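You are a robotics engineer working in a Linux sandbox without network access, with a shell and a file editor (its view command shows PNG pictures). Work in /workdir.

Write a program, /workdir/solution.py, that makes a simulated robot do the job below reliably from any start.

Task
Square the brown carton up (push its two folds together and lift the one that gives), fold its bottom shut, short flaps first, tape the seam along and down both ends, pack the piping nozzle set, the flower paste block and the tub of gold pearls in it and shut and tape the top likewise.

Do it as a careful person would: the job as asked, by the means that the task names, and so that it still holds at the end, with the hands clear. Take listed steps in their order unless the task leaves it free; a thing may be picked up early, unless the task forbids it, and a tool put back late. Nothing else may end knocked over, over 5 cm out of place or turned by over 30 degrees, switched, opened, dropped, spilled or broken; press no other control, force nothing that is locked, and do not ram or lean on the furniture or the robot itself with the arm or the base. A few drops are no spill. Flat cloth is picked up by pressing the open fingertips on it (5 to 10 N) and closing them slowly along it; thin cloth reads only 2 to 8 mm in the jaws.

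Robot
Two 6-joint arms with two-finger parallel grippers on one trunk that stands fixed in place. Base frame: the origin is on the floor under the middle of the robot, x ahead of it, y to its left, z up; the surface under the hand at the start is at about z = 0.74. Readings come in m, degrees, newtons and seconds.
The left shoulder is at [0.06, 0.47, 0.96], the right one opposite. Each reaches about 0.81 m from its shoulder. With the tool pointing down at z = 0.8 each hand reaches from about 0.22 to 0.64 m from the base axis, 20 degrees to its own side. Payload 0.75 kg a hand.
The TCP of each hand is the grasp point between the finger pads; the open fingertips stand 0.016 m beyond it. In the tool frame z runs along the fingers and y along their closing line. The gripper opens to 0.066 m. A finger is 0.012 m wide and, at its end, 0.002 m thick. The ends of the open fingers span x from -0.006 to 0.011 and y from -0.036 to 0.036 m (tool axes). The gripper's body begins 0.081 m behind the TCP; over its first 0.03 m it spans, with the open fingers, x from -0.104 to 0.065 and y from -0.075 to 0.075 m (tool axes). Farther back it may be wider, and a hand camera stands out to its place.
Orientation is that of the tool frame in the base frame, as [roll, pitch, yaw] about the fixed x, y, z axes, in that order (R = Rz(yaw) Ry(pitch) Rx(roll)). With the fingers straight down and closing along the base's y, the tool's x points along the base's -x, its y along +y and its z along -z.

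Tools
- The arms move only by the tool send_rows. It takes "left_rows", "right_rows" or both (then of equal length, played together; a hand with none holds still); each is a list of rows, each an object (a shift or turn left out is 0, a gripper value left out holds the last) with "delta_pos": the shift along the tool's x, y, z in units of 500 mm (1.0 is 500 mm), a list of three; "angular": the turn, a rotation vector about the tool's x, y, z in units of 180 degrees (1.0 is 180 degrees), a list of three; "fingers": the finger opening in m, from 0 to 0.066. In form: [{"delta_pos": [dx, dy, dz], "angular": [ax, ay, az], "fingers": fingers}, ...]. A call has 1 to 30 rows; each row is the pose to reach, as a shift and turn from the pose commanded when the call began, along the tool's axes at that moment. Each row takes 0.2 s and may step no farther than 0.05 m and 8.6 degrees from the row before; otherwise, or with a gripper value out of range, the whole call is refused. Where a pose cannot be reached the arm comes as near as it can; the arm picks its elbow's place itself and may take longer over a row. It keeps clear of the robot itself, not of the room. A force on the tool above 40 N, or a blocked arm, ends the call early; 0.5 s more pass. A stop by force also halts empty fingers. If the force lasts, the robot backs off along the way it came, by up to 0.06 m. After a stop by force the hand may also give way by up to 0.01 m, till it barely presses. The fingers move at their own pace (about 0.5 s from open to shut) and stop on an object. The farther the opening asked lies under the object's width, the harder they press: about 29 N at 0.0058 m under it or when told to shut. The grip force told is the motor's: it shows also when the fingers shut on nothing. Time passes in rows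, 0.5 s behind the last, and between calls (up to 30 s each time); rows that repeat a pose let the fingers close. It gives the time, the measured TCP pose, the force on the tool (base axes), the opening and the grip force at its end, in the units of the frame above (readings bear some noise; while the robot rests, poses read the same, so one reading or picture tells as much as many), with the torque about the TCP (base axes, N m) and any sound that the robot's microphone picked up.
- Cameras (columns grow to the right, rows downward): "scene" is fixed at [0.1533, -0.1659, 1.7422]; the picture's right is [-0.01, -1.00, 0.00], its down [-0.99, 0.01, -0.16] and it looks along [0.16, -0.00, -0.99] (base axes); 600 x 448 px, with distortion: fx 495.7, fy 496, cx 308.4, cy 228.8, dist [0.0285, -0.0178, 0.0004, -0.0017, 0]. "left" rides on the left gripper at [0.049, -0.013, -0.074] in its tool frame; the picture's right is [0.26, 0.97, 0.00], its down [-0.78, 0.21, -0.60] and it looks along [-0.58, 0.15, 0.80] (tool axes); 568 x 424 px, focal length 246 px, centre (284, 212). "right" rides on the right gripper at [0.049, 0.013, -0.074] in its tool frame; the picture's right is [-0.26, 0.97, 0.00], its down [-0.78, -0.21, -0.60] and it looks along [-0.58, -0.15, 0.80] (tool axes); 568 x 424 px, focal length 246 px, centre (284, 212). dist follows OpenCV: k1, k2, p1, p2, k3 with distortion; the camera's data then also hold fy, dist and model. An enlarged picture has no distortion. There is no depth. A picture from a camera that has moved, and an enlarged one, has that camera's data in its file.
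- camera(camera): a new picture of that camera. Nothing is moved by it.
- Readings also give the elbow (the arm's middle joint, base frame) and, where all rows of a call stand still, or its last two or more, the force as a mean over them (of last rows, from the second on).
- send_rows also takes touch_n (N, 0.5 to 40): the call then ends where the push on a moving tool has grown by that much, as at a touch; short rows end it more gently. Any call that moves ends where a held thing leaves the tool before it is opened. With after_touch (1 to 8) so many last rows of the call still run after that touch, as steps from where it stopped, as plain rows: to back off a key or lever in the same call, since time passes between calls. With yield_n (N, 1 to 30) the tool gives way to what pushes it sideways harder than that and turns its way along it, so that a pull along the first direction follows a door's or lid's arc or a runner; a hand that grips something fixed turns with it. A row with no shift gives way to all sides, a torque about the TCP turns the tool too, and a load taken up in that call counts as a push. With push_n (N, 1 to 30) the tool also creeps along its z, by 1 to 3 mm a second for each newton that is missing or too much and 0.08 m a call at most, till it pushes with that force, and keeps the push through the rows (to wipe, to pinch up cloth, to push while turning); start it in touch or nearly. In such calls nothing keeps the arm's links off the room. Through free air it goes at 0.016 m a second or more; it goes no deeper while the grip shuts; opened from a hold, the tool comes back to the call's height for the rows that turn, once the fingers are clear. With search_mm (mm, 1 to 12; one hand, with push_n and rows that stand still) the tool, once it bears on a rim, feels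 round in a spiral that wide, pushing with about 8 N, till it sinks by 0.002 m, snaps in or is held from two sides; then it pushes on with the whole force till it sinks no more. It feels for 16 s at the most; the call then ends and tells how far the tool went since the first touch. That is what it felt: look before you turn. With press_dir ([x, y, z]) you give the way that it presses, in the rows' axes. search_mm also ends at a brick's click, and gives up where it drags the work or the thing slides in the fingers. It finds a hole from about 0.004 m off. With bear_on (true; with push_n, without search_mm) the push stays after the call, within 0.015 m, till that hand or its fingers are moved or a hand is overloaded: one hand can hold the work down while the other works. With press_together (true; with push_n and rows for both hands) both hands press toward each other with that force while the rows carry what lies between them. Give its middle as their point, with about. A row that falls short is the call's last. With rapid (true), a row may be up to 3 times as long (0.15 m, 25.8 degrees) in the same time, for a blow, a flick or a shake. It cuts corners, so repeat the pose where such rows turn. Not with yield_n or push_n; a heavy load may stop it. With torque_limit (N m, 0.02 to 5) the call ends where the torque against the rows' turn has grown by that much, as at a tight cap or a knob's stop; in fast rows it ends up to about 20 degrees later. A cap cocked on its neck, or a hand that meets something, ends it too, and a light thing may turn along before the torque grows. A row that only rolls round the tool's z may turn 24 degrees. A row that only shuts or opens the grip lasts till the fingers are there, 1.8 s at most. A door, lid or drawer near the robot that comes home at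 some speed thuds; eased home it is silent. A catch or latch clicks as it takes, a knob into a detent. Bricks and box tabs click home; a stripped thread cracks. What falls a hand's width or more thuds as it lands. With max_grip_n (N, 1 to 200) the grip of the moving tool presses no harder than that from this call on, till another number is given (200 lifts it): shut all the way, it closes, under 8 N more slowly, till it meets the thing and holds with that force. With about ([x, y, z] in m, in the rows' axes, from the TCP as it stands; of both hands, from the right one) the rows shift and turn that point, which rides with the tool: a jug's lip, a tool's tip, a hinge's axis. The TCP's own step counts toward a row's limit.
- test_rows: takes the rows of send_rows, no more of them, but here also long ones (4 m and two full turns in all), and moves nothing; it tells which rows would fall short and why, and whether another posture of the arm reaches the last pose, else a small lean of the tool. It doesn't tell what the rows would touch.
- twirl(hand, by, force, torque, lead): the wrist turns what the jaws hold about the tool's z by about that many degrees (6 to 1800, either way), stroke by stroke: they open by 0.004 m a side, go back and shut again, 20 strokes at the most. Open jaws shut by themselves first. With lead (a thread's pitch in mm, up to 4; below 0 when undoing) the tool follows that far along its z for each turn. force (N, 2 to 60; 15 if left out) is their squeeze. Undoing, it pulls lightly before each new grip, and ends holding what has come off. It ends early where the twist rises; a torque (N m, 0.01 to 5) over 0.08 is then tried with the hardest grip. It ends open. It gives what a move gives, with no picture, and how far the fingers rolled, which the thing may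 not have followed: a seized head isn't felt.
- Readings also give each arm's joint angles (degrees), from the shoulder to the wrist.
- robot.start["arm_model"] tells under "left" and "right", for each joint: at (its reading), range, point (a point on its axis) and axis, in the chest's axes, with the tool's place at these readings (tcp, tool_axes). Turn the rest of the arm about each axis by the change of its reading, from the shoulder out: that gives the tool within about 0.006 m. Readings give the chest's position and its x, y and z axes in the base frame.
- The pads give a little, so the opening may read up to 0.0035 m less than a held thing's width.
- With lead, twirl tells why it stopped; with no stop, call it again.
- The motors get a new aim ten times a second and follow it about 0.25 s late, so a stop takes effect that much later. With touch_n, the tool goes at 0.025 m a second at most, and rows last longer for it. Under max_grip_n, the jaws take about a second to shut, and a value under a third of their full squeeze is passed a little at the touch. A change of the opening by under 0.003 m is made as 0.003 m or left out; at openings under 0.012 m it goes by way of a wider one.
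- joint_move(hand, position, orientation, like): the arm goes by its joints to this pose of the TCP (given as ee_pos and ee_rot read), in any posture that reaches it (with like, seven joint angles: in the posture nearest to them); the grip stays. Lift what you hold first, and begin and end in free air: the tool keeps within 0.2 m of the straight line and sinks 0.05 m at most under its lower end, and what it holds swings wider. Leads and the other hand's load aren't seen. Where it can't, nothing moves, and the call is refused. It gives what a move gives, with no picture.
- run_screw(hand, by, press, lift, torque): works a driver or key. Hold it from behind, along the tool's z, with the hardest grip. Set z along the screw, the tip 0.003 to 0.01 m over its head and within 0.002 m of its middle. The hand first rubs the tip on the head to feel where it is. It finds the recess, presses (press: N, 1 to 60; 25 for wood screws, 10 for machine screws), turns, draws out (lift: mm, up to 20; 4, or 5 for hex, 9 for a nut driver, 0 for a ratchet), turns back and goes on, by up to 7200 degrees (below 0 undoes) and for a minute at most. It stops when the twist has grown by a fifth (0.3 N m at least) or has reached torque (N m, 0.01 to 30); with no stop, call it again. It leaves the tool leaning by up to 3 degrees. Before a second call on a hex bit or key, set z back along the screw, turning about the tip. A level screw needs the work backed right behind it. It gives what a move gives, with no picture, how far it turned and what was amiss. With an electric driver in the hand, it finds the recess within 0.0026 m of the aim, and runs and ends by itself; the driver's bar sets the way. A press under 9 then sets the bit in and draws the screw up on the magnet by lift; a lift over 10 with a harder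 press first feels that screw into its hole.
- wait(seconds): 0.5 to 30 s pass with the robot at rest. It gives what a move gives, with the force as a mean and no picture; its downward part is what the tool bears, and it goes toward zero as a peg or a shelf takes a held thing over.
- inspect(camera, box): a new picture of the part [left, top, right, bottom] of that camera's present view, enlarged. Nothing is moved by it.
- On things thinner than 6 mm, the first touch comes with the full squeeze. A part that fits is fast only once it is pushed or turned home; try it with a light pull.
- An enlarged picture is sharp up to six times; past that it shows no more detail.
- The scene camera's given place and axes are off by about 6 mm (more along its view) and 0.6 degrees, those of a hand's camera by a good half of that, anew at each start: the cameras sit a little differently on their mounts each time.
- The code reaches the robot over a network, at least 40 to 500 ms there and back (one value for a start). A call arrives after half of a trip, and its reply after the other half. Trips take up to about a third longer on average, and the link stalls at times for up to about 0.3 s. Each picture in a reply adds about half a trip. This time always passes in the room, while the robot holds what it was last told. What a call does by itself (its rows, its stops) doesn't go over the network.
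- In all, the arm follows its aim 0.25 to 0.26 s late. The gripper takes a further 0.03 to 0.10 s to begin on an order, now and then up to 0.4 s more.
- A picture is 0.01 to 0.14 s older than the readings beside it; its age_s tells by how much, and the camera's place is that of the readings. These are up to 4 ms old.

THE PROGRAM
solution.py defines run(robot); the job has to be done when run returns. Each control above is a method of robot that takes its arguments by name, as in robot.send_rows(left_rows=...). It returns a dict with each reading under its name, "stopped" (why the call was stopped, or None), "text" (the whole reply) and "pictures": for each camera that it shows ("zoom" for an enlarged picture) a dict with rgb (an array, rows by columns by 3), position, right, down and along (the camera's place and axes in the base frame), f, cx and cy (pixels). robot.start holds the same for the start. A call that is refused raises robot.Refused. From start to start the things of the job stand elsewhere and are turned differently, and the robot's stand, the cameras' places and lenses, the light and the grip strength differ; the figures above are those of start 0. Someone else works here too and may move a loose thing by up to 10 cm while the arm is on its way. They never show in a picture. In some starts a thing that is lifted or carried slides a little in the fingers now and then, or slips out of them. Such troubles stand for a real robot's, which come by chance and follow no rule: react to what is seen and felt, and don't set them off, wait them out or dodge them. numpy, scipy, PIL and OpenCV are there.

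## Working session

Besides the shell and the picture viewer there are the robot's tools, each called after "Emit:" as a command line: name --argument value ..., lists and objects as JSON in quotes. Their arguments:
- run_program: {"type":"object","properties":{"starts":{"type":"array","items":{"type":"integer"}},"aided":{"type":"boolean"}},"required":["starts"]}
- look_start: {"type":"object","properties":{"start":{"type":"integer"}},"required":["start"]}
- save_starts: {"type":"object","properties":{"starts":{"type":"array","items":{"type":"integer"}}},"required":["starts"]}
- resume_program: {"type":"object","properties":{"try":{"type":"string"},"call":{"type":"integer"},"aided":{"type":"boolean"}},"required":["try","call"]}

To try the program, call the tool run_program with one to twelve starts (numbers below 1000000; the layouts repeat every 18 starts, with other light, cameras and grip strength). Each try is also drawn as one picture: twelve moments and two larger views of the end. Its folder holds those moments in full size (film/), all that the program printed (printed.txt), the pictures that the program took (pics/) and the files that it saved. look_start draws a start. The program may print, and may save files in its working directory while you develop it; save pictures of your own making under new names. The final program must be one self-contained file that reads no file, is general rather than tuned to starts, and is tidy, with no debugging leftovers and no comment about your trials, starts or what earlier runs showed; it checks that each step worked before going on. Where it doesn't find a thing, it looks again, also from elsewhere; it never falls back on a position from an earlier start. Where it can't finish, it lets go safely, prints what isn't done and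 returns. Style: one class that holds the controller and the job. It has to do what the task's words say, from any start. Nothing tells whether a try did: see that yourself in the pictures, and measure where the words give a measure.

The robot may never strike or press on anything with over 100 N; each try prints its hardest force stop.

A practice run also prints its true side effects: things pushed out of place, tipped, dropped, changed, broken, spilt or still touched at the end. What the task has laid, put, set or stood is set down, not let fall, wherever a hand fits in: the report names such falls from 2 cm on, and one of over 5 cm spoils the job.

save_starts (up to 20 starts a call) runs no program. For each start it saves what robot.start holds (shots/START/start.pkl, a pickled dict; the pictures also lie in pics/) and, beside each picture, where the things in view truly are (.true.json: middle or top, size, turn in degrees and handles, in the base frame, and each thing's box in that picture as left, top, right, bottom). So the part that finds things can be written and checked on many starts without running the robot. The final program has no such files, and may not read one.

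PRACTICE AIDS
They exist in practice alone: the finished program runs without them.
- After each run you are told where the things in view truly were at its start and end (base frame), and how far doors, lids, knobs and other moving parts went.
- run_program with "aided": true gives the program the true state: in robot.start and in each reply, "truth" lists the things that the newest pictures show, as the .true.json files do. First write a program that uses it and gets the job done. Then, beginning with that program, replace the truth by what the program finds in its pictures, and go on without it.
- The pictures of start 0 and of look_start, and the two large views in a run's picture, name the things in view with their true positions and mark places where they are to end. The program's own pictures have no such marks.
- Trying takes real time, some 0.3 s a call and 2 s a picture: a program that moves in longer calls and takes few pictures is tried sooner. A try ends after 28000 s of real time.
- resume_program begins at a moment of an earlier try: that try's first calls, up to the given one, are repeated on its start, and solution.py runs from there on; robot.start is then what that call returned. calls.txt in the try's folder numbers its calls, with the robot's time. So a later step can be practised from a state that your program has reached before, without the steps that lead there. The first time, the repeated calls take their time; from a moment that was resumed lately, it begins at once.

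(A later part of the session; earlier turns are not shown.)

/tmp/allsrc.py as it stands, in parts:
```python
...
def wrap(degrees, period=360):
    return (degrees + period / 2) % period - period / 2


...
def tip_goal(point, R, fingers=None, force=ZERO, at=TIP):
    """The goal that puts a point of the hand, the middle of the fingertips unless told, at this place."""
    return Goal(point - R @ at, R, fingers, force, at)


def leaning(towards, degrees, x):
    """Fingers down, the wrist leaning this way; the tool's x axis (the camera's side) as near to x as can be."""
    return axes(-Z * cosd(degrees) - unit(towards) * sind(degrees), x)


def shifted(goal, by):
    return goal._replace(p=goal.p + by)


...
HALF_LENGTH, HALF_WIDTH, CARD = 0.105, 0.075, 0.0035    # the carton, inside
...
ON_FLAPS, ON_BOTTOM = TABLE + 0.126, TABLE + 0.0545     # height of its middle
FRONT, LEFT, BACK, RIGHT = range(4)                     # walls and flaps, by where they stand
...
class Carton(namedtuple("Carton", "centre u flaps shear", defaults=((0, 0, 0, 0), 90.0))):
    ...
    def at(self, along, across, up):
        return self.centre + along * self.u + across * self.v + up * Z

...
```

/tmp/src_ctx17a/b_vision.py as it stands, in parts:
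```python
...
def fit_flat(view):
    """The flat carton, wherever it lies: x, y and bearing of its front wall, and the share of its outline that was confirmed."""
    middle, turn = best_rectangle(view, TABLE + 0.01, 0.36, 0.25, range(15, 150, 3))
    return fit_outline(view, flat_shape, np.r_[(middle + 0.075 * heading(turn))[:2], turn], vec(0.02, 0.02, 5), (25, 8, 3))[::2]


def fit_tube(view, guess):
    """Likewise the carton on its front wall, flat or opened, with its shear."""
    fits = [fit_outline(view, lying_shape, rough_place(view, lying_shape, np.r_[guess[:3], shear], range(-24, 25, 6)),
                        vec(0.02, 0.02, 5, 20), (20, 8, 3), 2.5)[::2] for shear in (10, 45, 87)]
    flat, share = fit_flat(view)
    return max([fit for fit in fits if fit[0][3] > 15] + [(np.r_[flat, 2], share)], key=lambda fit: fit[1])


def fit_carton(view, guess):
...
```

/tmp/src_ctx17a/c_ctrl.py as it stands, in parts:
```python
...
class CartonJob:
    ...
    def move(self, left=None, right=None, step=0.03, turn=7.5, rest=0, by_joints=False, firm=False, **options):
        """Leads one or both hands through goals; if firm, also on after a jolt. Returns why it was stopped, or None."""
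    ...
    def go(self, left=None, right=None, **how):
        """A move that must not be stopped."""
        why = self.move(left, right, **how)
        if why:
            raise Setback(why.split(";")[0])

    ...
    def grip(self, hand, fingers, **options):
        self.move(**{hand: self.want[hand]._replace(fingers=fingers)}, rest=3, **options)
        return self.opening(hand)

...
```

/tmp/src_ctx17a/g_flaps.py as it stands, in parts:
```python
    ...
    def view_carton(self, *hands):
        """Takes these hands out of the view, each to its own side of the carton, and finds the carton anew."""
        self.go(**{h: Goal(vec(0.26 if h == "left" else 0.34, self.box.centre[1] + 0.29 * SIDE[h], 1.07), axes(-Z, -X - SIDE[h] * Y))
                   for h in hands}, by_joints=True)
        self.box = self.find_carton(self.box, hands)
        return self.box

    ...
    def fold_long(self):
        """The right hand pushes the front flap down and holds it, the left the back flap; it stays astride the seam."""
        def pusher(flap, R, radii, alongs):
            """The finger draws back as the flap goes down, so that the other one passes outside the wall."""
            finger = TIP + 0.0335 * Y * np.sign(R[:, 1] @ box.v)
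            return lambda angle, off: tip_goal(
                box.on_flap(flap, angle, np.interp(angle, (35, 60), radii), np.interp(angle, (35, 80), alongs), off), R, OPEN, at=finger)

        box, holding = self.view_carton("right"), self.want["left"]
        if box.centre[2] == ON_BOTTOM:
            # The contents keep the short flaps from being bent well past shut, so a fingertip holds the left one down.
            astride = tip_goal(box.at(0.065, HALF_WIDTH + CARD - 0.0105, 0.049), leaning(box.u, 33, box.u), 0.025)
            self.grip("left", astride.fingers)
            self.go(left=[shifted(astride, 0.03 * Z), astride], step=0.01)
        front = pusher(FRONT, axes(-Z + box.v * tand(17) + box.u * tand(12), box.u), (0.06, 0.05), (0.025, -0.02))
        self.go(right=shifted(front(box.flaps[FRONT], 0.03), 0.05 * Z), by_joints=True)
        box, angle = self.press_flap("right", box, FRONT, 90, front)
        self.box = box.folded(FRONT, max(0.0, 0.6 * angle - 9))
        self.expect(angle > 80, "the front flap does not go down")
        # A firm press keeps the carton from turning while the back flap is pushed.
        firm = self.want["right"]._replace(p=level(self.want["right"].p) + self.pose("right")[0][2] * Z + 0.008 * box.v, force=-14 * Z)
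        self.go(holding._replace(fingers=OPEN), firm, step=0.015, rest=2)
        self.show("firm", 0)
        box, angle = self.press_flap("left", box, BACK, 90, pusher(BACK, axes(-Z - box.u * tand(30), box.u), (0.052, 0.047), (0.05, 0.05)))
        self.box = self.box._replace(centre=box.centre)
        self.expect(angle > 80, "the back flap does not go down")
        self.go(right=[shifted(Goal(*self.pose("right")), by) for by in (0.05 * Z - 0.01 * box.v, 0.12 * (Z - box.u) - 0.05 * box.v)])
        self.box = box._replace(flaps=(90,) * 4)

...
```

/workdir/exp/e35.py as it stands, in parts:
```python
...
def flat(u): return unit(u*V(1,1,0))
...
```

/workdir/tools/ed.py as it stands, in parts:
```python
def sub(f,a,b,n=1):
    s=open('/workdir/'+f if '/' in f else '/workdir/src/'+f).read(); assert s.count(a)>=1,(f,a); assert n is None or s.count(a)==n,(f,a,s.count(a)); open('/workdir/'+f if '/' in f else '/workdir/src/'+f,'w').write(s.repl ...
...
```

View /workdir/runs/076_start214/film.png

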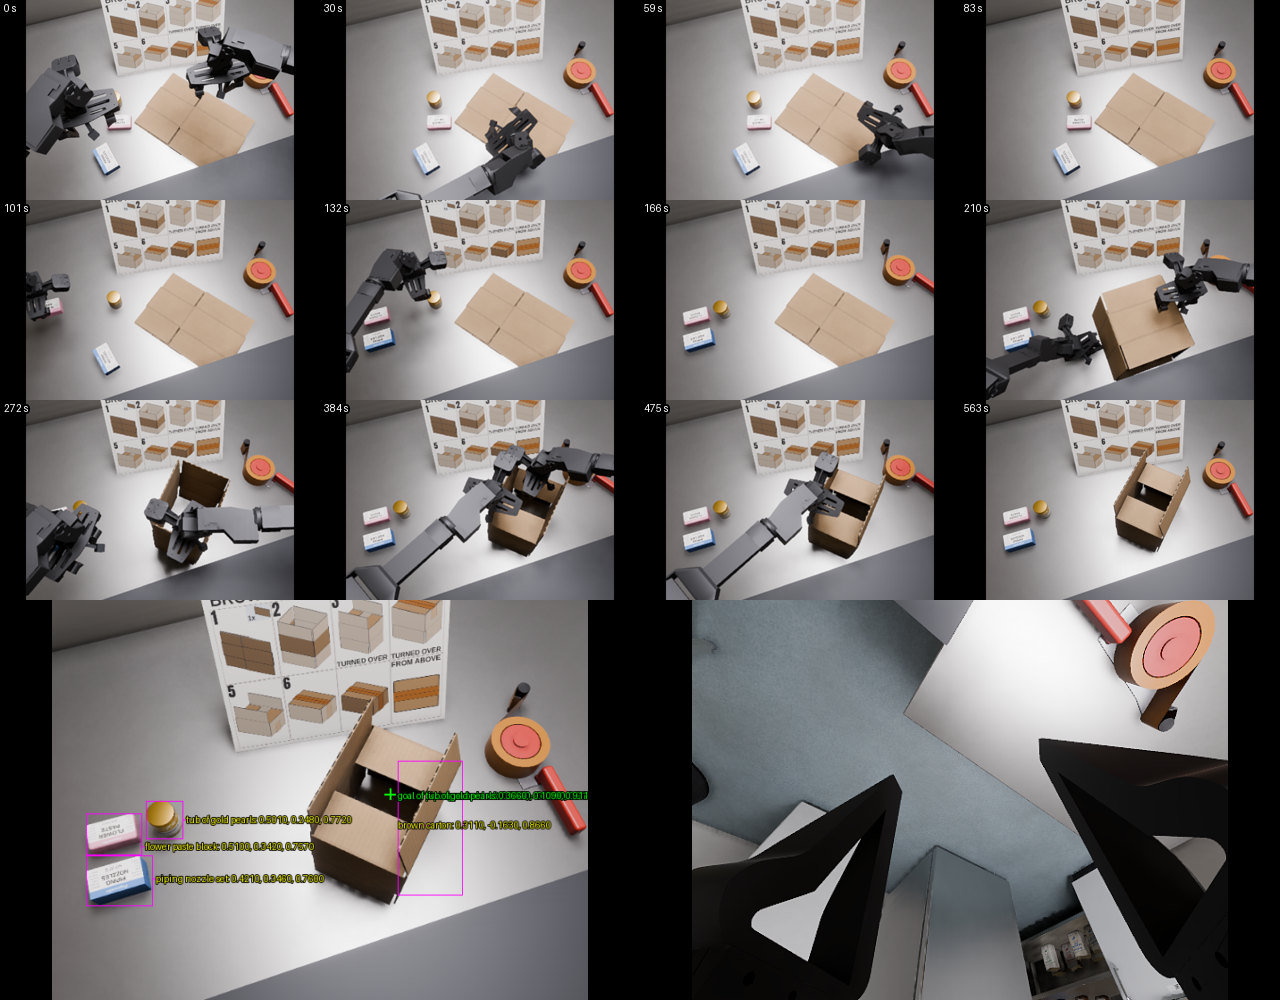

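```bash
cd /workdir; python3 - <<'E'
exec(open('/workdir/tools/ed.py').read())
sub('b_vision.py','''    flat, share = fit_flat(view)
    return max([fit for fit in fits if fit[0][3] > 15] + [(np.r_[flat, 2], share)], key=lambda fit: fit[1])
''','''    flat, share = fit_flat(view)
    plausible = abs(wrap(flat[2] - guess[2])) < 50
    return max([fit for fit in fits if fit[0][3] > 15] + [(np.r_[flat, 2], share * plausible)], key=lambda fit: fit[1])
''')
E
cat src/b_things.py | head -150; ls x; cat x/all.py; cat tools/dev2.py; grep -n "find_tube" src/*.py
```

```text
# ---------------------------------------------------------------- the things

HALF_LENGTH, HALF_WIDTH, CARD = 0.105, 0.075, 0.0035    # the carton, inside
SHORT_HINGE, LONG_HINGE, FLAP = 0.047, 0.051, 0.075     # hinges above its middle, length of the flaps
SLOT = 0.002                                            # a flap is shorter than its wall at each side
ON_FLAPS, ON_BOTTOM = TABLE + 0.126, TABLE + 0.0545     # height of its middle


FRONT, LEFT, BACK, RIGHT = range(4)                     # walls and flaps, by where they stand

# How a hand pinches a flap: how far from its middle, and leaning how much along it towards its camera's side.
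Pinch = namedtuple("Pinch", "hand flap along lean")
HOLD_FRONT, HOLD_BACK = Pinch("right", FRONT, -0.045, -25), Pinch("left", BACK, 0.045, 25)
HOLDS, BENDS = (HOLD_FRONT, HOLD_BACK), (Pinch("right", FRONT, -0.04, 8), Pinch("left", BACK, 0.045, 8))
BEND_LEFT = Pinch("right", LEFT, 0.0, -15)

# Where the carton stands (x, y, bearing) on a cramped and on a roomy table, by purpose and by whether it is upright.
SPOTS = {("folding", False): ((0.325, -0.078, 134), (0.337, -0.078, 137)),
         ("closing", False): ((0.312, -0.15, 131), (0.34, -0.132, 136)),
         ("taping", False): ((0.32, -0.15, 134), (0.345, -0.135, 139)),
         ("turning", False): ((0.34, -0.01, 175), (0.34, -0.01, 175)),
         ("packing", True): ((0.335, 0.05, 140), (0.335, 0.05, 140)),
         ("folding", True): ((0.32, -0.11, 125), (0.35, -0.075, 137)),
         ("closing", True): ((0.31, -0.16, 129), (0.352, -0.15, 133)),
         ("taping", True): ((0.315, -0.16, 131), (0.355, -0.15, 135))}


class Carton(namedtuple("Carton", "centre u flaps shear", defaults=((0, 0, 0, 0), 90.0))):
    """A standing carton: u runs along its seam to the left, v across it to the back; its upper flaps' angles."""

    @property
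    def v(self):
        return np.cross(self.u, Z)

    def at(self, along, across, up):
        return self.centre + along * self.u + across * self.v + up * Z

    def hinge(self, flap):
        """The middle of an upper flap's hinge, and the outward normal of its wall."""
        slant = sind(self.shear) * self.v - cosd(self.shear) * self.u
        side = 1 if flap in (LEFT, BACK) else -1
        if flap in (FRONT, BACK):
            return self.centre + side * HALF_WIDTH * slant + LONG_HINGE * Z, side * self.v
        return self.centre + side * HALF_LENGTH * self.u + SHORT_HINGE * Z, side * np.cross(Z, slant)

    def on_flap(self, flap, angle, radius, along=0.0, off=CARD / 2):
        """A point on an upper flap at this angle: so far from its hinge, along it and off its inner face."""
        hinge, out = self.hinge(flap)
        sideways = self.u if flap in (FRONT, BACK) else np.cross(out, Z) * np.sign(out @ self.u)
        return hinge + along * sideways + radius * (Z * cosd(angle) - out * sind(angle)) + off * (out * cosd(angle) + Z * sind(angle))

    def folded(self, flap, angle):
        return self._replace(flaps=tuple(angle if k == flap else a for k, a in enumerate(self.flaps)))

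    def near(self, other, distance, degrees):
        return np.linalg.norm(self.centre - other.centre) < distance and self.u @ other.u > cosd(degrees)

    def moved(self, x):
        return self._replace(centre=vec(x[0], x[1], self.centre[2]), u=heading(x[2]))

    def blocks(self):
        lower = (0 if self.centre[2] > ON_BOTTOM + 0.03 else 90,) * 4
        return [b @ np.array([self.u, self.v, Z]) + self.centre for b in carton_blocks(self.shear, lower, self.flaps)]


def carton_blocks(shear=90.0, bottom=(0, 0, 0, 0), top=(0, 0, 0, 0)):
    """Walls and flaps (front, left, back, right; flaps in degrees from open) in the carton's own axes:
    x along the front wall to the left, y from it to the back wall, z from bottom to top."""
    slant = vec(-cosd(shear), sind(shear), 0)
    corner, blocks = -HALF_LENGTH * X - HALF_WIDTH * slant, []
    for i, (way, length, hinge) in enumerate([(X, 2 * HALF_LENGTH, LONG_HINGE), (slant, 2 * HALF_WIDTH, SHORT_HINGE),
                                              (-X, 2 * HALF_LENGTH, LONG_HINGE), (-slant, 2 * HALF_WIDTH, SHORT_HINGE)]):
        out = np.cross(way, Z)
        blocks.append(block(corner - hinge * Z, length * way, 2 * hinge * Z, CARD * out))
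        for end, angle in ((-Z, bottom[i]), (Z, top[i])):
            blocks.append(block(corner + hinge * end + SLOT * way, (length - 2 * SLOT) * way,
                                FLAP * (end * cosd(angle) - out * sind(angle)), CARD * (out * cosd(angle) + end * sind(angle))))
        corner = corner + length * way
    return blocks


def lying_shape(x):
    """The carton on its front wall; x: that wall's middle (x, y), the bearing of its length, the shear."""
    u = heading(x[2])
    R = np.column_stack([u, Z, np.cross(u, Z)])
    middle = vec(x[0], x[1], TABLE + CARD) + R @ vec(-cosd(x[3]), sind(x[3]), 0) * HALF_WIDTH
    return [b @ R.T + middle for b in carton_blocks(x[3])]


def flat_shape(x):
    return lying_shape(np.r_[x[:3], 2.0])



NOZZLES, PASTE, TUB, GUN, LEAFLET = "piping nozzle set", "flower paste block", "tub of gold pearls", "tape gun", "leaflet"
ITEMS, TOPPLED = (NOZZLES, PASTE, TUB), "toppled tub"
LEAFLET_LEAN = 30

Size = namedtuple("Size", "length width height weight")  # of the toppled tub, the height at which it is taken
SIZES = {NOZZLES: Size(0.09, 0.052, 0.04, 1.0), PASTE: Size(0.085, 0.05, 0.034, 2.0),
         TUB: Size(0.048, 0.048, 0.064, 0.8), TOPPLED: Size(0.064, 0.048, 0.032, 0.8)}

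# The tape gun, in its own axes from the middle of its roll: x towards the nose, z out of its upper side as it lies.
GUN_LOAD, GUN_LEVEL = (5.2, vec(0.032, -0.015, -0.1)), TABLE + 0.029    # its weight, and where the wrist feels that
GUN_SAG = 12                                            # how far it tends to swing down between the pads
ROLLER, GUN_GRIP, HANDLE_TOP = vec(0.1055, -0.0625, 0), vec(-0.0815, -0.0275, -0.003), vec(-0.1255, -0.0275, 0.016)
ROLLING = LONG_HINGE + CARD + 0.012                     # the roller on the shut flaps, above the carton's middle
GUN_BODY = np.array([c + r * heading(a) + z * Z for c, r in ((ZERO, 0.054), (ROLLER, 0.012), (vec(-0.178, -0.0275, 0), 0.011))
                     for a in range(0, 360, 30) for z in (-0.028, 0.028)])


def gun_grasp(gun, slant):
    """The hand on the handle of the gun as it lies at (x, y, bearing): upright, to drag it, or with the
    camera towards its nose and the fingers slanting that way, which keeps it from sagging when lifted."""
    R, hand = spin(Z, gun[2]), axes(-Z, -X) if slant is None else axes(vec(sind(slant), 0, -cosd(slant)), X)
    return Goal(vec(*gun[:2], GUN_LEVEL) + R @ GUN_GRIP, R @ hand)


def leaflet_gap(leaflet, points):
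    """How far points stay from the leaflet, whose foot has its middle at (x, y, bearing)."""
    x, y, z = ((points - vec(*leaflet[:2], TABLE)) @ spin(Z, leaflet[2])).T
    return np.max([z * sind(LEAFLET_LEAN) - y * cosd(LEAFLET_LEAN), np.abs(x) - 0.21, z - 0.265], 0).min()
all.py
all2.py
cal1.py
cal1b.py
f1.py
g1.py
g2.py
g3.py
g4.py
g5.py
g6.py
g7.py
g8.py
half.py
t1.py
top.py
top2.py
tp3.py
def run(robot):
    b=Dev(robot,STATE); b.job(); b.rest(*HANDS)

import pickle, sys
np.set_printoptions(precision=4,suppress=True,linewidth=220)
def mm(a): return np.round(np.asarray(a)*1e3).astype(int)
import builtins
_OUT=[]
def print(*a,end='\n',**k):
    _OUT.append(' '.join(map(str,a))+end)
    if Dev.last and Dev.last.dry: builtins.print(*a,end=end)
class Dev(CartonJob):
    last=None
    def __init__(s,robot,state=None):
        Dev.last=s
        s.truth={}; s.seen=[]; s.n=0; s.log=[]; s.dry=robot.__class__.__name__=='F'
        super().__init__(robot)
        if state: s.__dict__.update({k:v for k,v in state.items() if k not in('dry',)}); s.want={h:Goal(*g) for h,g in s.want.items()}; s.revive(); s.kinds={**{n:n for n in s.places},**s.kinds}; s.handled|=set(ITEMS)
        s.eat(robot.start)
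        if s.dry and __import__('os').environ.get('SIDEWAYS'): s.overhead=False
    def revive(s):
        for k,v in list(s.__dict__.items()):
            if isinstance(v,dict) and '__nt' in v: s.__dict__[k]=globals()[v['__nt']](*v['v'])
    def eat(s,r):
        for t in r.get('truth',[]) or []: s.truth[t['name'].replace('brown carton ','')]=t
        if r.get('pictures'): s.seen=[t['name'].replace('brown carton ','') for t in r.get('truth',[]) or []]
    def call(s,name,**kw):
        r=super().call(name,**kw); s.n+=1; s.eat(r)
        if 'left_ee_pos' in r and name not in('camera','inspect'):
            s.log.append((s.n,name,dict(s.sent),{k:v for k,v in r.items() if k not in('pictures','text','truth')},{h:tuple(g) for h,g in s.want.items()},{h:d.copy() for h,d in s.drag.items()}))
            if name=='joint_move' and s.n>2: print('tie',kw['hand'][0],end=' ')
            extra=[l for l in r['text'].split('\n') if l and not l.startswith(('stops so far','stopped','clock','left_','right_','chest','left joints allow','right joints allow'))]
            if extra: print('!'+' '.join(extra).replace('heard: ','')[:110],end=' ')
            if r['stopped']: print('  STOP',s.n,r['stopped'][11:70])
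        elif name in('camera','inspect'): s.log.append((s.n,name,kw,r.get('truth'),{k:v for k,v in s.now.items() if k not in('pictures','text','truth')}))
        return r
    def mark(s,name):
        name='%d%s'%(s.stage,name)
        d={k:({'__nt':type(v).__name__,'v':tuple(v)} if hasattr(v,'_fields') else v) for k,v in s.__dict__.items() if k not in('robot','now','log','scene')}; d['scene']={'__nt':'View','v':tuple(s.scene._replace(rgb=np.zeros(s.scene.rgb.shape[:2]+(0,),np.uint8)))}; d['want']={h:tuple(g) for h,g in s.want.items()}
        pickle.dump(d,open(f'state_{name}.pkl','wb')); print('MARK',name,s.n,'t%.0f'%s.now['clock']); s.dump()
    def dump(s): pickle.dump(s.log,open('log.pkl','wb')); open('out.txt','w').write(''.join(_OUT))
    def rep(s,*hs):
        for h in hs:
            p,R=s.pose(h); g=s.want[h]
            print(f"{s.n} {h[0].upper()} p{mm(p)} e{mm(p-g.p)} a{np.round(np.degrees(R@turn_between(g.R,R)))} F{np.round(s.now[h+'_contact_force']).astype(int)} o{s.opening(h)*1e3:.1f} q{np.round(np.degrees(s.joints(h))).astype(int)}")
    def note(s,what,*hs):
        if s.verbose: print(s.n,what,*[f"{h[0].upper()}e{mm(s.pose(h)[0]-s.want[h].p)}o{s.opening(h)*1e3:.0f}" for h in hs])
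    verbose=True; gunshots=((5.5,0),(2,8),(0.5,7)); stage=0; walls=[cycle((0,1,0,0,1,0)).__next__]
    def show(s,w,span):
        if s.dry or not s.truth: return
        s.pic(); t=s.truth.get('brown carton',{'centre':[0,0,0]}); print(s.n,w,'sh',s.shear(),'t',t.get('tilt'),'y',t.get('yaw'),'c',mm(t['centre']),s.flapstr(),'d',mm(span-np.linalg.norm(s.tip('left')-s.tip('right'))) if span else '',*[f"{h[0].upper()}e{mm(s.pose(h)[0]-s.want[h].p)}" for h in HANDS])
    def trace(s,angle,r,d,lead):
        if s.verbose: print(f'{angle:.0f}/r{r*1e3:.0f}/d{d*1e3:.0f}/l{np.linalg.norm(lead)*1e3:.0f}',end=' ')
    def tcarton(s,guess):
        C,u,a,w,th=s.boxf(); u=unit(level(u)); return Carton(C,u*np.sign(u@guess.u),guess.flaps,th)
    def side_look(s):
        s.view_carton(*HANDS)
        for k,v in enumerate(s.sights(s.box.centre,0.22,HANDS)):
            if not s.dry and k: b,q=fit_carton(v,s.box); print(s.n,'side',mm(b.centre-s.box.centre),'%.1f'%wrap(bearing(b.u)-bearing(s.box.u)),'%.2f'%q)
    def note_view(s,view,f):
        s.views=getattr(s,'views',0)+1
        if view.f[0]<300 or f[1]<0.6: print('v%s%.2f'%('h' if view.f[0]<300 else 's',f[1]),end=' ')
    def find_carton(s,guess,hands):
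        if s.dry:
            for v in s.sights(guess.centre,0.22,hands):
                if s.overhead: break
            return guess
        b=CartonJob.find_carton(s,guess,hands)
        try: t=s.tcarton(guess); print(s.n,'box',mm(b.centre[:2]),'g%.0f'%(bearing(b.u)-90),'err',mm(b.centre-t.centre),'%.1f'%wrap(bearing(b.u)-bearing(t.u)),'sh%.0f/%.0f'%(b.shear,t.shear),np.round(b.flaps).astype(int),'s%.2f'%s.share,s.flapstr())
        except Exception as e: print(s.n,'box',mm(b.centre[:2]),'g%.0f'%(bearing(b.u)-90),'s%.2f'%s.share,'no truth')
        return b
    def look(s,*a,**k): return s.scene if s.dry else CartonJob.look(s,*a,**k)
    def find_tube(s,guess):
        if s.dry: list(s.sights(vec(*guess[:2],TABLE+0.05)-0.04*heading(guess[2]),.3,HANDS)); return np.r_[guess[:3],87 if s.squared else 2]
        x=CartonJob.find_tube(s,guess)
        try: e=np.round((x-np.r_[s.tflat(),s.shear()])*[1e3,1e3,1,1])
        except Exception: e='?'
        print(s.n,'tube',np.round(x*[1e3,1e3,1,1]),'err',e,'s%.2f'%s.share); return x
    squared=False
    def square(s,l): CartonJob.square(s,l); s.squared=True
    def slide_flat(s,f,t): CartonJob.slide_flat(s,f,t); s.slid=t
    def find_flat(s,near): return s.slid if s.dry else CartonJob.find_flat(s,near)
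    def calibrate(s):
        if s.dry: list(s.sights(vec(*TABLE_MIDDLE,TABLE),.3,HANDS)); return s.tflat()
        f=CartonJob.calibrate(s)
        try: print(s.n,'cal',np.round((f-s.tflat())*[1e3,1e3,1]))
        except Exception: pass
        return f
    def tplace(s,n):
        t=s.truth[{GUN:'red tape gun',LEAFLET:'carton leaflet'}.get(n,n)]; c=vec(*t['centre'])
        c=c+{GUN:spin(Z,t['yaw'])@vec(.0365,.0105,0),LEAFLET:-0.0965*heading(t['yaw']+90)}.get(n,ZERO); return np.r_[c[:2],t['yaw']]
    def seek(s,n,closely=False):
        if s.dry: qs=iter((1.0,1.2,0.3,2.5,2.5,2.5) if not s.overhead else (2,2,2,2)); globals()['find_pattern']=lambda v,n,*a:Sighting(s.places.get(n,s.tplace(TUB if n==TOPPLED else n)),0 if n==TOPPLED else next(qs),n)
        CartonJob.seek(s,n,closely)
    def sight_roll(s,held): return held if s.dry else CartonJob.sight_roll(s,held)
    def note_roll(s,off,q): print(s.n,'roll',mm([off@s.box.u,off@s.box.v]),'%.1f'%q,end=' ')
    def hover(s,h,n,above):
        if s.dry: globals()['find_pattern']=lambda v,k,*a:Sighting(s.places[n],2.5*(k==s.kinds[n]),k)
        return CartonJob.hover(s,h,n,above)
    def confirm(s,*a):
        if not s.dry: CartonJob.confirm(s,*a)
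    def gauge_gun(s,held,upright=False): return held if s.dry else CartonJob.gauge_gun(s,held,upright)
    def note_found(s,w,n,f):
        p,q,k=f
        try: e=p-s.tplace(n); e[2]=0 if n==TUB else wrap(e[2],180); e=np.round(e*[1e3,1e3,1]).astype(int)
        except Exception: e='?'
        print(s.n,w,n[:4]+'*'*(k==TOPPLED),e,'%.1f'%q)
    def note_share(s,q): s.share=q
    def note_confirm(s,d,a,b): print(s.n,'conf',np.round(d*[1e3,1e3,1]).astype(int),'%.2f %.2f'%(a,b))
    def note_tape(s,h,a,b): print(s.n,'tape',h[0],np.round(np.nan_to_num(a,nan=-.1)*10).astype(int),np.round(np.nan_to_num(b,nan=-.1)*10).astype(int))
    def note_glide(s,a,b): print('%.1f/%.1f'%(a*1e3,b*1e3),end=' ')
    def feel(s,way,reach,**g):
        if s.dry: s.go(**{h:shifted(x,0.012*way) for h,x in g.items()}); return {h:0.012 for h in g}
        r=CartonJob.feel(s,way,reach,**g); print(s.n,'felt',*[mm(x) for x in r.values()],end=' '); return r
    def note_span(s,d): print(s.n,'span',mm(d))
    def note_gun(s,a,b,q): print(s.n,'held',np.round(np.degrees(turn_between(a[1],b[1]))),mm(a[1].T@(b[0]+b[1]@ROLLER-a[0]-a[1]@ROLLER)),'%.1f'%q)
    def tgunpose(s,R0):
        t=s.truth['red tape gun']; c=vec(*t['centre']); h=vec(*t['handles'][0])
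        def res(w):
            Rg=Rotation.from_rotvec(w).as_matrix()@R0; x=Rg[:,0]; a=np.radians(t['yaw'])
            return np.r_[(c+Rg@vec(-0.094,-0.017,0)-h)/0.0005,(np.degrees(np.arccos(Rg[2,2]))-t['tilt'])/0.4,(x[0]*np.sin(a)-x[1]*np.cos(a))/0.008,w/0.08]
        w=least_squares(res,np.zeros(3)).x; Rg=Rotation.from_rotvec(w).as_matrix()@R0; return c+Rg@vec(.0365,.0105,0),Rg,w
    gk=None
    def gunshow(s,w,box,seat):
        if s.dry: return
        w=tuple(w)+(0,0)[len(w)-3:]; p,R=s.pose('right'); M=np.array([box.u,box.v,Z]); rd=mm(M@(p+R@seat[0]-box.centre)); key=(round(w[2]),round(w[3],1),w[4])
        if key!=s.gk or key[0]==-55 and key[1]<0: print('\n',s.n,'T%d/%g/%g'%key,end=' ')
        print('%d,%d>%d,%d,%d'%(*mm(w[:2]),*rd)+('o%.1f'%(s.opening('right')*1e3) if key[1] else ''),end=' ')
        new=key!=s.gk; s.gk=key
        if not s.truth or not (new and key[1:] in s.gunshots or key[0]==-55 and key[1]<0 and s.walls[0]()): return
        s.pic(); s.pic('right') if 'red tape gun' not in s.seen else 0; c,Rg,w=s.tgunpose(R@seat[1])
        try: t=s.tcarton(box); tc=mm(M@(t.centre-box.centre)),round(wrap(bearing(t.u)-bearing(box.u)))
        except Exception: t,tc=box,''
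        print('TRUE',mm(np.array([t.u,t.v,Z])@(c+Rg@ROLLER-t.centre)),'th%.0f'%np.degrees(np.arctan2(Rg[:,0]@box.u,-Rg[2,0])),'dw',np.round(np.degrees(Rg.T@w)).astype(int),'box',*tc,end=' ')
    def flapstr(s):
        return ' '.join(''.join(w[0] for w in k.split()[:2]).upper()+'%.0f'%s.truth[k]['now'] for k in sorted(s.seen) if 'flap' in k and abs(s.truth[k]['now'])>2.5)
    def opening(s,h):
        o=CartonJob.opening(s,h); f=s.want[h].force
        return 0.0218+(0.0022 if f@s.box.u<-4 else 0.0012 if f@s.box.u>4 else 0) if s.dry and h=='right' and s.load[h][0]>3 else o
    def expect(s,*a):
        if not s.dry: CartonJob.expect(s,*a)
    def pose(s,h):
        if not(getattr(s,'dry',0) and hasattr(s,'want') and 'trim' in s.__dict__): return CartonJob.pose(s,h)
        g=s.want[h]
        if h=='right' and s.load[h][0]>3:
            M=np.array([s.box.u,s.box.v,Z]); x=M@(g.p+g.R@g.at-s.box.centre); d=vec(.1205,.087,.0665)-np.abs(x)
            if d.min()>0 and x[2]>-0.03: k=0 if d[0]<d[2] else 2; return g.p+M[k]*np.sign(x[k])*d[k],g.R
        return g.p,g.R
    def tflat(s):
        if s.dry and 'brown carton' not in s.truth:
            t=s.truth['inside']; u=heading(t['yaw']+180); return np.r_[(vec(*t['top'])+0.045*np.cross(u,Z))[:2],bearing(u)]
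        t=s.truth['brown carton']; return np.r_[t['centre'][:2],wrap(t['yaw']+180)]
    def shear(s):
        T=s.truth; return next((T[k]['now'] if k!='back wall' else 180-T[k]['now'] for k in('left wall','right wall','back wall') if k in s.seen),-1)
    def pic(s,cam='scene',box=None):
        if box is None: return s.call('camera',camera=cam)['pictures'][cam]
        return s.call('inspect',camera=cam,box=[int(b) for b in box])['pictures']['zoom']
    def zoom(s,p,half=0.2):
        if not hasattr(s,'cam0'): s.cam0={k:v for k,v in (s.robot.start.get('pictures',{}).get('scene') or s.pic()).items() if k!='rgb'}
        c=s.cam0; d=np.array(p)-c['position']; z=d@c['along']; u=c['f']*(d@c['right'])/z+c['cx']; v=c['f']*(d@c['down'])/z+c['cy']; w=c['f']*half/z
        return s.pic('scene',[max(0,u-w*4/3),max(0,v-w),min(599,u+w*4/3),min(447,v+w)])
    def tr(s,items=False):
        o=[]
        for k in s.seen:
            t=s.truth[k]
            if 'now' in t and (abs(t['now'])<0.5 or k in('back wall','right wall') and 'left wall' in s.seen): continue
            if 'now' in t: o.append(''.join(w[0] for w in k.split()).upper().rstrip('F')+f"={t['now']:.0f}" if 'flap' in k else f"{k[0].upper()}W={t['now']:.0f}")
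            elif k in('brown carton','red tape gun') or items and k in ITEMN: o.append(f"{k[-3:]}{mm(t['centre'])}y{t['yaw']:.0f}t{t['tilt']:.0f}")
        print('   T',' '.join(sorted(o)))
    def boxf(s):
        T={k:s.truth[k] for k in s.seen}
        a=-unit(sum(vec(*T[k]['axis']) for k in T if k.endswith('wall')))
        u=unit(sum(g*vec(*T[k]['axis']) for k,g in(('front bottom flap',1),('back bottom flap',-1),('front top flap',-1),('back top flap',1)) if k in T))
        u=unit(u-a*(u@a)); w=np.cross(a,u)
        th=T['left wall']['now'] if 'left wall' in T else T['right wall']['now'] if 'right wall' in T else 180-T['back wall']['now']
        return vec(*T['brown carton']['centre'])+0.00175*w+0.075*(-cosd(th)*u+sind(th)*w),u,a,w,th
    def tbox(s,guess):
        s.pic(); s.tr()
        if s.dry: return guess
        C,u=s.boxf()[:2]; u=unit(level(u)); return Carton(C,u*np.sign(u@guess.u))
    def job(s,first=None,last=99):
        for k,(what,step) in enumerate(s.steps()):
            if k<(s.stage if first is None else first) or k>last: continue
            s.stage=k; step(); s.stage=k+1; s.mark('')
ITEMN=('piping nozzle set','flower paste block','tub of gold pearls')
def U(g): return heading(g+90)
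src/d_survey.py:31:    def find_tube(self, guess):
src/f_square.py:133:        self.tube = self.find_tube(self.tube)
src/f_square.py:143:            self.tube = self.find_tube(self.tube)
```

```bash
cd /workdir; cat src/f_square.py; cat tools/e.sh; ls runs/075_start207 runs/074_start138; sed -n 1,3p runs/076_start214/calls.txt; wc -l runs/076_start214/calls.txt
```

```text
    # ------------------------------------------------------------ squaring up

    def press_on_flat(self, hand, flat, spot, up=0.0, force=0.0):
        """Shut fingertips on a spot of the flat carton, leaning no more than the arm's reach asks."""
        u = heading(flat[2])
        point = vec(*flat[:2], TABLE + 0.008 + up) + spot[0] * u + spot[1] * np.cross(u, Z)
        way = outward(hand, point)
        tilt = np.degrees(np.arcsin(np.clip((np.linalg.norm(level(point - shoulder(hand))) - 0.5) / 0.22, 0, 0.67)))
        return tip_goal(point, leaning(-way, tilt, SIDE[hand] * np.cross(way, Z)), 0.0, -force * Z)

    def slide_flat(self, flat, target):
        """Draws the flat carton to the target under the fingertips; with one hand if the other cannot reach it."""
        spots = {}
        for h, along in (("left", 0.07), ("right", -0.18)):
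            for across in (0, 0.045, -0.045, 0.09, -0.09):
                if h not in spots and all(workable(h, self.press_on_flat(h, x, (along, across)), reach=0.565) for x in (flat, target)):
                    spots[h] = along, across
        if len(spots) < 2:
            spots, target = {"right": (-0.075, 0.0)}, np.r_[flat[:2] + 0.08 * unit(target[:2] - flat[:2]), flat[2]]

        def presses(x, up, force):
            return {h: self.press_on_flat(h, x, spot, up + level_of[h], force) for h, spot in spots.items()}

        level_of = dict.fromkeys(spots, 0.0)
        self.go(**presses(flat, 0.1, 0), by_joints=True)
        self.confirm(flat_shape, flat[:3])
        self.go(**presses(flat, 0.025, 0))
        level_of = {h: 0.01 - gone for h, gone in self.feel(-Z, 0.035, **presses(flat, 0.01, 0)).items()}
        start, end = (x[:2] - 0.075 * heading(x[2])[:2] for x in (flat, target))
        way = []
        for k in np.linspace(0, 1, 7):
            turn = flat[2] + (target[2] - flat[2]) * k * k
            way.append(presses(np.r_[start + (end - start) * min(1, 1.5 * k) + 0.075 * heading(turn)[:2], turn], 0, 6))
        self.go_through(way, step=0.012, turn=4)
        self.go_through([presses(target, 0.005, 0), presses(target, 0.1, 0)])

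    def square(self, lying):
        """Pushes the two folds together, lifts the right one, and bends the tube on so that it springs back square."""
        u, shear = heading(lying[2]), lying[3]
        v, left_fold = np.cross(u, Z), vec(*lying[:2], TABLE) + HALF_LENGTH * u

        def stop(push, gap=0.004, up=0.0, down=6.0):
            return tip_goal(left_fold + gap * u + up * Z, leaning(u, 42, -v), 0.0, -push * u - down * Z, TIP + 0.002 * Y)

        def lifter(angle, force=ZERO, gap=0.0, up=0.0):
            fold = left_fold + 2 * HALF_WIDTH * (sind(angle) * Z - cosd(angle) * u) - 2 * HALF_LENGTH * u
            up += np.interp(angle, (15, 70), (height - 2 * HALF_WIDTH * sind(2), -0.007))
            return tip_goal(fold - (CARD * sind(angle) + gap) * u + up * Z, leaning(-u, 13, -v), OPEN, force, TIP - OPEN / 2 * Y)

        def pushing(angle, push, down=3.0):
            diagonal = unit((HALF_LENGTH + HALF_WIDTH * cosd(angle)) * u - HALF_WIDTH * sind(angle) * Z)
            return {"left": stop(push, down=down), "right": lifter(angle, push * diagonal, up=floor)}

        def span():
            return np.linalg.norm(self.tip("left") - self.tip("right"))

        height = next(self.fold_heights)
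        self.go(stop(0, 0.014, 0.1, 0), lifter(shear, gap=0.018, up=0.1), by_joints=True)
        self.go(stop(0, 0.014, 0.05, 0), lifter(shear, gap=0.018, up=0.04))
        self.confirm(lambda x: lying_shape(np.r_[x, shear]), lying[:3])
        self.feel(-Z, 0.035, left=stop(0, 0.014, 0.01, 0), **({"right": lifter(2, gap=0.018)} if shear < 8 else {}))
        floor = self.tip("right")[2] - TABLE if shear < 8 else 0.0
        left_fold = level(left_fold + ((self.tip("left") - left_fold) @ u - 0.004) * u) + self.tip("left")[2] * Z
        floor += TABLE - left_fold[2]
        self.go(left=stop(0))
        raised = 0.0
        for gap in np.arange(0.028, -0.007, -0.0055):
            self.go(right=lifter(shear, gap=gap, up=floor + raised), step=0.006)
            raised += 0.8 * (self.want["right"].p[2] - raised - self.pose("right")[0][2])
            self.note_glide(raised, self.tip("right")[2] - left_fold[2] - floor)
        floor += raised
        if shear < 8:
            self.go(**pushing(shear, 6, 6), step=0.005, firm=True)
            flat = span()
            self.expect(flat > 0.356, "the finger slid over the fold")
            for push in (13, 19):
                self.go_through([pushing(6, 8, 5), pushing(7, push, 5), pushing(14, push), pushing(20, 9), pushing(35, 7)],
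                                step=0.008, firm=True)
                self.show(push, flat)
                if span() < flat - 0.009:
                    break
            else:
                self.go(**pushing(shear, 5), step=0.01)
                self.go(stop(0, 0.02, 0.005, 0), lifter(shear, gap=0.015))
                raise Setback("the fold did not give")
        angles = np.linspace(max(45, shear + 8), 102, 7)
        self.go_through([pushing(angle, 4) for angle in angles[:4]], step=0.014, firm=True)
        # The fingertip may have stayed on top of the fold, into which it must not be forced.
        perch = np.clip(self.pose("right")[0][2] - self.want["right"].p[2] - 0.003, 0, 0.009)
        floor += perch
        self.go_through([pushing(angle, 4) for angle in angles[4:]], step=0.014, firm=True)
        self.show("perch %.1f" % (perch * 1e3), 0)
        self.go(right=lifter(104, u - 4 * Z, up=perch), left=stop(0, down=0), step=0.01)
        self.go(left=[stop(0, 0.03, 0.03, 0), stop(0, 0.12, 0.16, 0)], step=0.02)
        self.go(right=[lifter(angle, 0.5 * u - 4 * Z, up=np.interp(angle, (104, 136), (perch, 0.008))) for angle in (112, 120, 128)]
                + [lifter(136, -6 * Z, up=0.008)], step=0.012)
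        self.call("wait", seconds=12)
        self.show("bent", 0)
        self.go(right=[lifter(angle, gap=up / 2, up=up + perch / 2)
                       for angle, up in ((125, 0.006), (110, 0.009), (95, 0.015), (85, 0.04), (85, 0.08))], step=0.015)

    def stand_up(self, lying, box):
        """Pinches the roof's near flap, lets the tube hang from it, and stands it on its far end."""
        u, shear = heading(lying[2]), lying[3]
        v = np.cross(u, Z)
        hinge = vec(*lying[:2], TABLE + 1.5 * CARD) + 2 * HALF_WIDTH * (sind(shear) * Z - cosd(shear) * u) - LONG_HINGE * v + 0.02 * u

        def hand(point, u, slope, fingers=None):
            return Goal(point, axes((np.cross(u, Z) * sind(slope) - Z * cosd(slope)) * cosd(22) - u * sind(22), u), fingers)

        self.go(left=hand(hinge - 0.11 * v + 0.05 * Z, u, 50, OPEN), by_joints=True)
        self.confirm(lambda x: lying_shape(np.r_[x, shear]), lying[:3])
        self.go(left=[hand(hinge - 0.1 * v + 0.012 * Z, u, 50), hand(hinge - 0.05 * v + 0.004 * Z, u, 50)], step=0.015)
        self.go(left=hand(hinge + 0.055 * (Z * cosd(55) - v * sind(55)), u, 55, 0.0), step=0.008, rest=3)
        self.check_pinch("left")
        down = box.on_flap(BACK, 0, 0.055, 0.02)
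        self.go(left=[hand(vec(max(0.31, hinge[0]), hinge[1], 1.0), u, 38), hand(vec(max(0.345, hinge[0] + 0.03), hinge[1], 1.05), u, 20),
                      hand(down + 0.06 * Z, box.u, -8)], step=0.018, turn=5)
        self.go(left=[hand(down + 0.02 * Z, box.u, -8), hand(down - 0.002 * Z, box.u, -4)], step=0.01)
        self.check_pinch("left")
        self.let_go("left")

    def square_up(self):
        """Brings the flat carton within easy reach, opens it, and stands it with its bottom end up."""
        self.rest(*HANDS)
        target = vec(max(0.325, self.depth() - 0.273), max(-0.04, self.places[GUN][1] + 0.37), 90)
        if self.box is not None:
            box, share = fit_carton(next(self.sights(self.box.centre, 0.22, HANDS)), self.box)
            if share > 0.55:
                self.box = box
                return
        self.tube = self.find_tube(self.tube)
        for _ in range(3):
            if self.tube[3] > 8 or (np.abs(self.tube[:3] - target) < (0.025, 0.025, 8)).all():
                break
            self.slide_flat(self.tube[:3], target)
            self.rest(*HANDS)
            self.tube = np.r_[self.find_flat(target), 2]
        if self.tube[3] < 78:
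            self.square(self.tube)
            self.rest(*HANDS)
            self.tube = self.find_tube(self.tube)
            self.expect(self.tube[3] > 72, "the carton does not stay open")
        self.mark("tube")
        self.box = self.spot("folding").folded(BACK, -5)
        self.stand_up(self.tube, self.box)
        self.view_carton("left")
#!/bin/bash
# e.sh run : only marks, setbacks, stops
for r in "$@"; do echo -n "$r: "; tr '\n' '|' < /workdir/runs/$r/out.txt | grep -oE "MARK [0-9][a-z]* [0-9]+|STOP [0-9]+ [^|]*|[a-z_]+: [^|]*|!thud|FAIL[^|]*" | sed 's/MARK /M/; s/the force on the tool passed its limit/force/; s/stopped in row [0-9]* //; s/(the readings.*//' | cut -c1-80 | tr '\n' '|'; echo; done
runs/074_start138:
calls.txt
film
film.png
log.pkl
out.txt
pics
printed.txt
solution.py
state_1.pkl
state_1tube.pkl
state_2.pkl
state_2shut.pkl
state_3.pkl
state_4.pkl
state_5.pkl
state_5shut.pkl
state_6.pkl
state_7.pkl

runs/075_start207:
calls.txt
film
film.png
log.pkl
out.txt
pics
printed.txt
solution.py
1 1.9 s joint_move
2 4.5 s joint_move
3 4.6 s inspect
301 runs/076_start214/calls.txt
```

```bash
cd /workdir; python3 - <<'E'
exec(open('/workdir/tools/ed.py').read())
sub('b_vision.py','''    plausible = abs(wrap(flat[2] - guess[2])) < 50
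    return max([fit for fit in fits if fit[0][3] > 15] + [(np.r_[flat, 2], share * plausible)], key=lambda fit: fit[1])
''','''    doubt = 0.25 * (abs(wrap(flat[2] - guess[2])) > 50)
    return max([fit for fit in fits if fit[0][3] > 15] + [(np.r_[flat, 2], share - doubt)], key=lambda fit: fit[1])
''')
sub('g_flaps.py','''        box, holding = self.view_carton("right"), self.want["left"]
        if box.centre[2] == ON_BOTTOM:
            # The contents keep the short flaps from being bent well past shut, so a fingertip holds the left one down.
            astride = tip_goal(box.at(0.065, HALF_WIDTH + CARD - 0.0105, 0.049), leaning(box.u, 33, box.u), 0.025)
            self.grip("left", astride.fingers)
            self.go(left=[shifted(astride, 0.03 * Z), astride], step=0.01)
''','''        box, holding = self.view_carton("right"), self.want["left"]
        filled = box.centre[2] == ON_BOTTOM
        if filled or box.flaps[LEFT] < 85:
            # A short flap that could not be bent well past shut jams the front flap, so a fingertip holds the left one down.
            astride = tip_goal(box.at(0.065, HALF_WIDTH + CARD - 0.0105, 0.049), leaning(box.u, 33, box.u), 0.025)
            self.grip("left", astride.fingers)
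            self.go(left=[shifted(astride, 0.03 * Z), astride], step=0.01)
            if not filled:
                self.move(left=shifted(astride, 0.009 * box.v)._replace(fingers=0.0), rest=3)
''')
E
ls runs/076_start214/pics | head; for r in 076_start214 075_start207 074_start138 075_start205; do cat runs/$r/pics/000_scene.json | head -c 200; echo; done; grep -n "def go\b" -A45 src/c_ctrl.py; grep -n "def move" -A50 src/c_ctrl.py; grep -n "def grip" -A8 src/c_ctrl.py; grep -n "def back_off" -A25 src/c_ctrl.py; cat tools/d.sh; cat x/half.py
```

```text
000_left.json
000_left.png
000_right.json
000_right.png
000_scene.json
000_scene.png
003_zoom.json
003_zoom.png
006_right.json
006_right.png
{"position": [0.0755, 0.0869, 1.6474], "right": [-0.313, -0.9498, 0.0], "down": [-0.8699, 0.2866, -0.4013], "along": [0.3812, -0.1256, -0.9159], "f": 603.0, "cx": 308.4, "cy": 228.8, "fy": 603.4, "dis

{"position": [-0.2399, 0.5712, 1.095], "right": [-0.7369, -0.676, 0.0], "down": [-0.1573, 0.1715, -0.9725], "along": [0.6575, -0.7167, -0.2327], "f": 603.0, "cx": 308.4, "cy": 228.8, "fy": 603.4, "dis

162:    def go(self, left=None, right=None, **how):
163-        """A move that must not be stopped."""
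164-        why = self.move(left, right, **how)
165-        if why:
166-            raise Setback(why.split(";")[0])
167-
168-    def go_through(self, stations, **how):
169-        """Leads the hands through stations, each a goal by hand."""
170-        self.go(**{h: [s[h] for s in stations] for h in stations[0]}, **how)
171-
172-    def grip(self, hand, fingers, **options):
173-        self.move(**{hand: self.want[hand]._replace(fingers=fingers)}, rest=3, **options)
174-        return self.opening(hand)
175-
176-    def expect(self, holds, otherwise):
177-        if not holds:
178-            raise Setback(otherwise)
179-
180-    def check_grip(self, hand, least, most, what):
181-        self.expect(least < self.opening(hand) < most, f"{what} is not in the jaws")
182-
183-    def settle(self, *hands, within=0.002):
184-        """Takes out what is left of the error of hands that stand in free air."""
185-        off = [h for h in hands if np.linalg.norm(self.pose(h)[0] - self.want[h].p) > within]
186-        for h in off:
187-            self.trim[h] = np.clip(self.trim[h] + self.model[h] - self.joints(h), -0.012, 0.012)
188-            self.model[h] = self.joints(h)
189-        if off:
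190-            self.move(**{h: self.want[h] for h in off}, rest=1)
191-
192-    def feel(self, way, reach, **goals):
193-        """Leads hands to their goals and on along a way, till each meets something. Returns how far each has got."""
194-        trail, got = {h: [] for h in goals}, {}
195-        for ahead in np.arange(0, reach, 0.0035):
196-            seeking = [h for h in goals if h not in got]
197-            self.go(**{h: shifted(goals[h], ahead * way) for h in seeking}, step=0.007 if ahead else 0.015)
198-            for h in seeking:
199-                gone = (self.tip(h) - goals[h].p - goals[h].R @ goals[h].at) @ way
200-                trail[h].append(vec(ahead - gone, -way @ self.now[h + "_contact_force"], self.opening(h)))
201-                lag, push, spread = trail[h][-1] - np.min(trail[h], 0)
202-                if lag > (0.002 if push > 12 else 0.0042) or self.load[h][0] and spread > 0.0008:
203-                    got[h] = gone
204-            if len(got) == len(goals):
205-                return got
206-        raise Setback("the hand meets nothing where it should")
207-
142:    def move(self, left=None, right=None, step=0.03, turn=7.5, rest=0, by_joints=False, firm=False, **options):
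143-        """Leads one or both hands through goals; if firm, also on after a jolt. Returns why it was stopped, or None."""
144-        paths = {h: [g] if isinstance(g, Goal) else list(g) for h, g in zip(HANDS, (left, right)) if g is not None}
145-        for h in paths if by_joints else ():
146-            self.trim[h] = np.zeros(6)
147-            self.retie(h)
148-        for _ in range(4):
149-            paths.update({h: [self.want[h]._replace(fingers=None)] for h in self.slack if h not in paths})
150-            rows = self.plan(paths, step, turn, by_joints)
151-            stop = self.play(rows + rows[-1:] * rest, options)
152-            if stop is None:
153-                for h in paths if by_joints else ():
154-                    self.retie(h, np.linalg.norm(self.pose(h)[0] - self.want[h].p) > 0.016)
155-                return None
156-            leg, why = stop
157-            if not ("left the tool" in why and not any(self.load[h][0] for h in paths) or firm and "limit" in why):
158-                break
159-            paths = {h: path[min(leg, len(path) - 1):] for h, path in paths.items()}
160-        return why
161-
162-    def go(self, left=None, right=None, **how):
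163-        """A move that must not be stopped."""
164-        why = self.move(left, right, **how)
165-        if why:
166-            raise Setback(why.split(";")[0])
167-
168-    def go_through(self, stations, **how):
169-        """Leads the hands through stations, each a goal by hand."""
170-        self.go(**{h: [s[h] for s in stations] for h in stations[0]}, **how)
171-
172-    def grip(self, hand, fingers, **options):
173-        self.move(**{hand: self.want[hand]._replace(fingers=fingers)}, rest=3, **options)
174-        return self.opening(hand)
175-
176-    def expect(self, holds, otherwise):
177-        if not holds:
178-            raise Setback(otherwise)
179-
180-    def check_grip(self, hand, least, most, what):
181-        self.expect(least < self.opening(hand) < most, f"{what} is not in the jaws")
182-
183-    def settle(self, *hands, within=0.002):
184-        """Takes out what is left of the error of hands that stand in free air."""
185-        off = [h for h in hands if np.linalg.norm(self.pose(h)[0] - self.want[h].p) > within]
186-        for h in off:
187-            self.trim[h] = np.clip(self.trim[h] + self.model[h] - self.joints(h), -0.012, 0.012)
188-            self.model[h] = self.joints(h)
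189-        if off:
190-            self.move(**{h: self.want[h] for h in off}, rest=1)
191-
192-    def feel(self, way, reach, **goals):
172:    def grip(self, hand, fingers, **options):
173-        self.move(**{hand: self.want[hand]._replace(fingers=fingers)}, rest=3, **options)
174-        return self.opening(hand)
175-
176-    def expect(self, holds, otherwise):
177-        if not holds:
178-            raise Setback(otherwise)
179-
180-    def check_grip(self, hand, least, most, what):
230:    def back_off(self, *hands):
231-        """Sets down what is still carried, opens the hands and takes them up and away."""
232-        stations, self.way_down = self.way_down, None
233-        if stations and any(self.load[h][0] == 0 or self.opening(h) > 0.015 for h in stations[0]):
234-            if any(self.pose(h)[0][2] > stations[1][h].p[2] + 0.02 for h in stations[0]):
235-                self.move(**{h: shifted(self.want[h], max(0.0, goal.p[2] - self.want[h].p[2]) * Z - 0.04 * outward(h, self.want[h].p))
236-                             for h, goal in stations[0].items()}, step=0.015, firm=True)
237-                self.move(**stations[0], by_joints=True, turn=5, firm=True)
238-            self.move(**stations[1], step=0.02)
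239-            self.move(**stations[2], step=0.008)
240-        for h in hands:
241-            self.load[h] = (0.0, ZERO)
242-        self.move(**{h: Goal(*self.pose(h)) for h in hands}, step=0.008)
243-        self.move(**{h: Goal(*self.pose(h), OPEN) for h in hands}, rest=3)
244-        self.move(**{h: shifted(self.want[h], -0.04 * self.want[h].R[:, 2]) for h in hands}, step=0.02)
245-        self.move(**{h: shifted(self.want[h], max(0.0, 1.03 - self.want[h].p[2]) * Z) for h in hands}, step=0.025)
246-        self.move(**{h: REST[h] for h in hands}, by_joints=True)
247-
248-    def attempt(self, step, *arguments, tries=3, hands=HANDS):
249-        """Does a step, and begins it anew if it goes wrong."""
250-        for left_over in reversed(range(tries)):
251-            try:
252-                return step(*arguments)
253-            except Setback as setback:
254-                print(f"{step.__name__}: {setback}")
255-                if not left_over:
#!/bin/bash
for n in "$@"; do (python3 -W ignore /workdir/tools/dry2.py start $n 2>&1 >/dev/null | python3 -c "
import sys,re,ast
D={};rest=[]
for l in sys.stdin:
    m=re.match(r\">>> (\d+) \['(.*)'\] (.*)\",l)
    if not m: rest.append(l.strip()); continue
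    for k,v in ast.literal_eval(m[3]).items():
        key=(m[2].split(':')[0],k); D.setdefault(key,[]).append((v,int(m[1])))
print('== $n:','; '.join(f'{f} {k} {min(v)[0]}@{min(v)[1]}' for (f,k),v in D.items() if not(k=='l table' and f=='square')),*rest[-3:])
") & 
(( $(jobs -r | wc -l) >= 2 )) && wait -n; done; wait
def run(robot):
    b=Dev(robot,STATE); b.job(last=2)cat: runs/075_start207/pics/000_scene.json: No such file or directory
cat: runs/075_start205/pics/000_scene.json: No such file or directory
```

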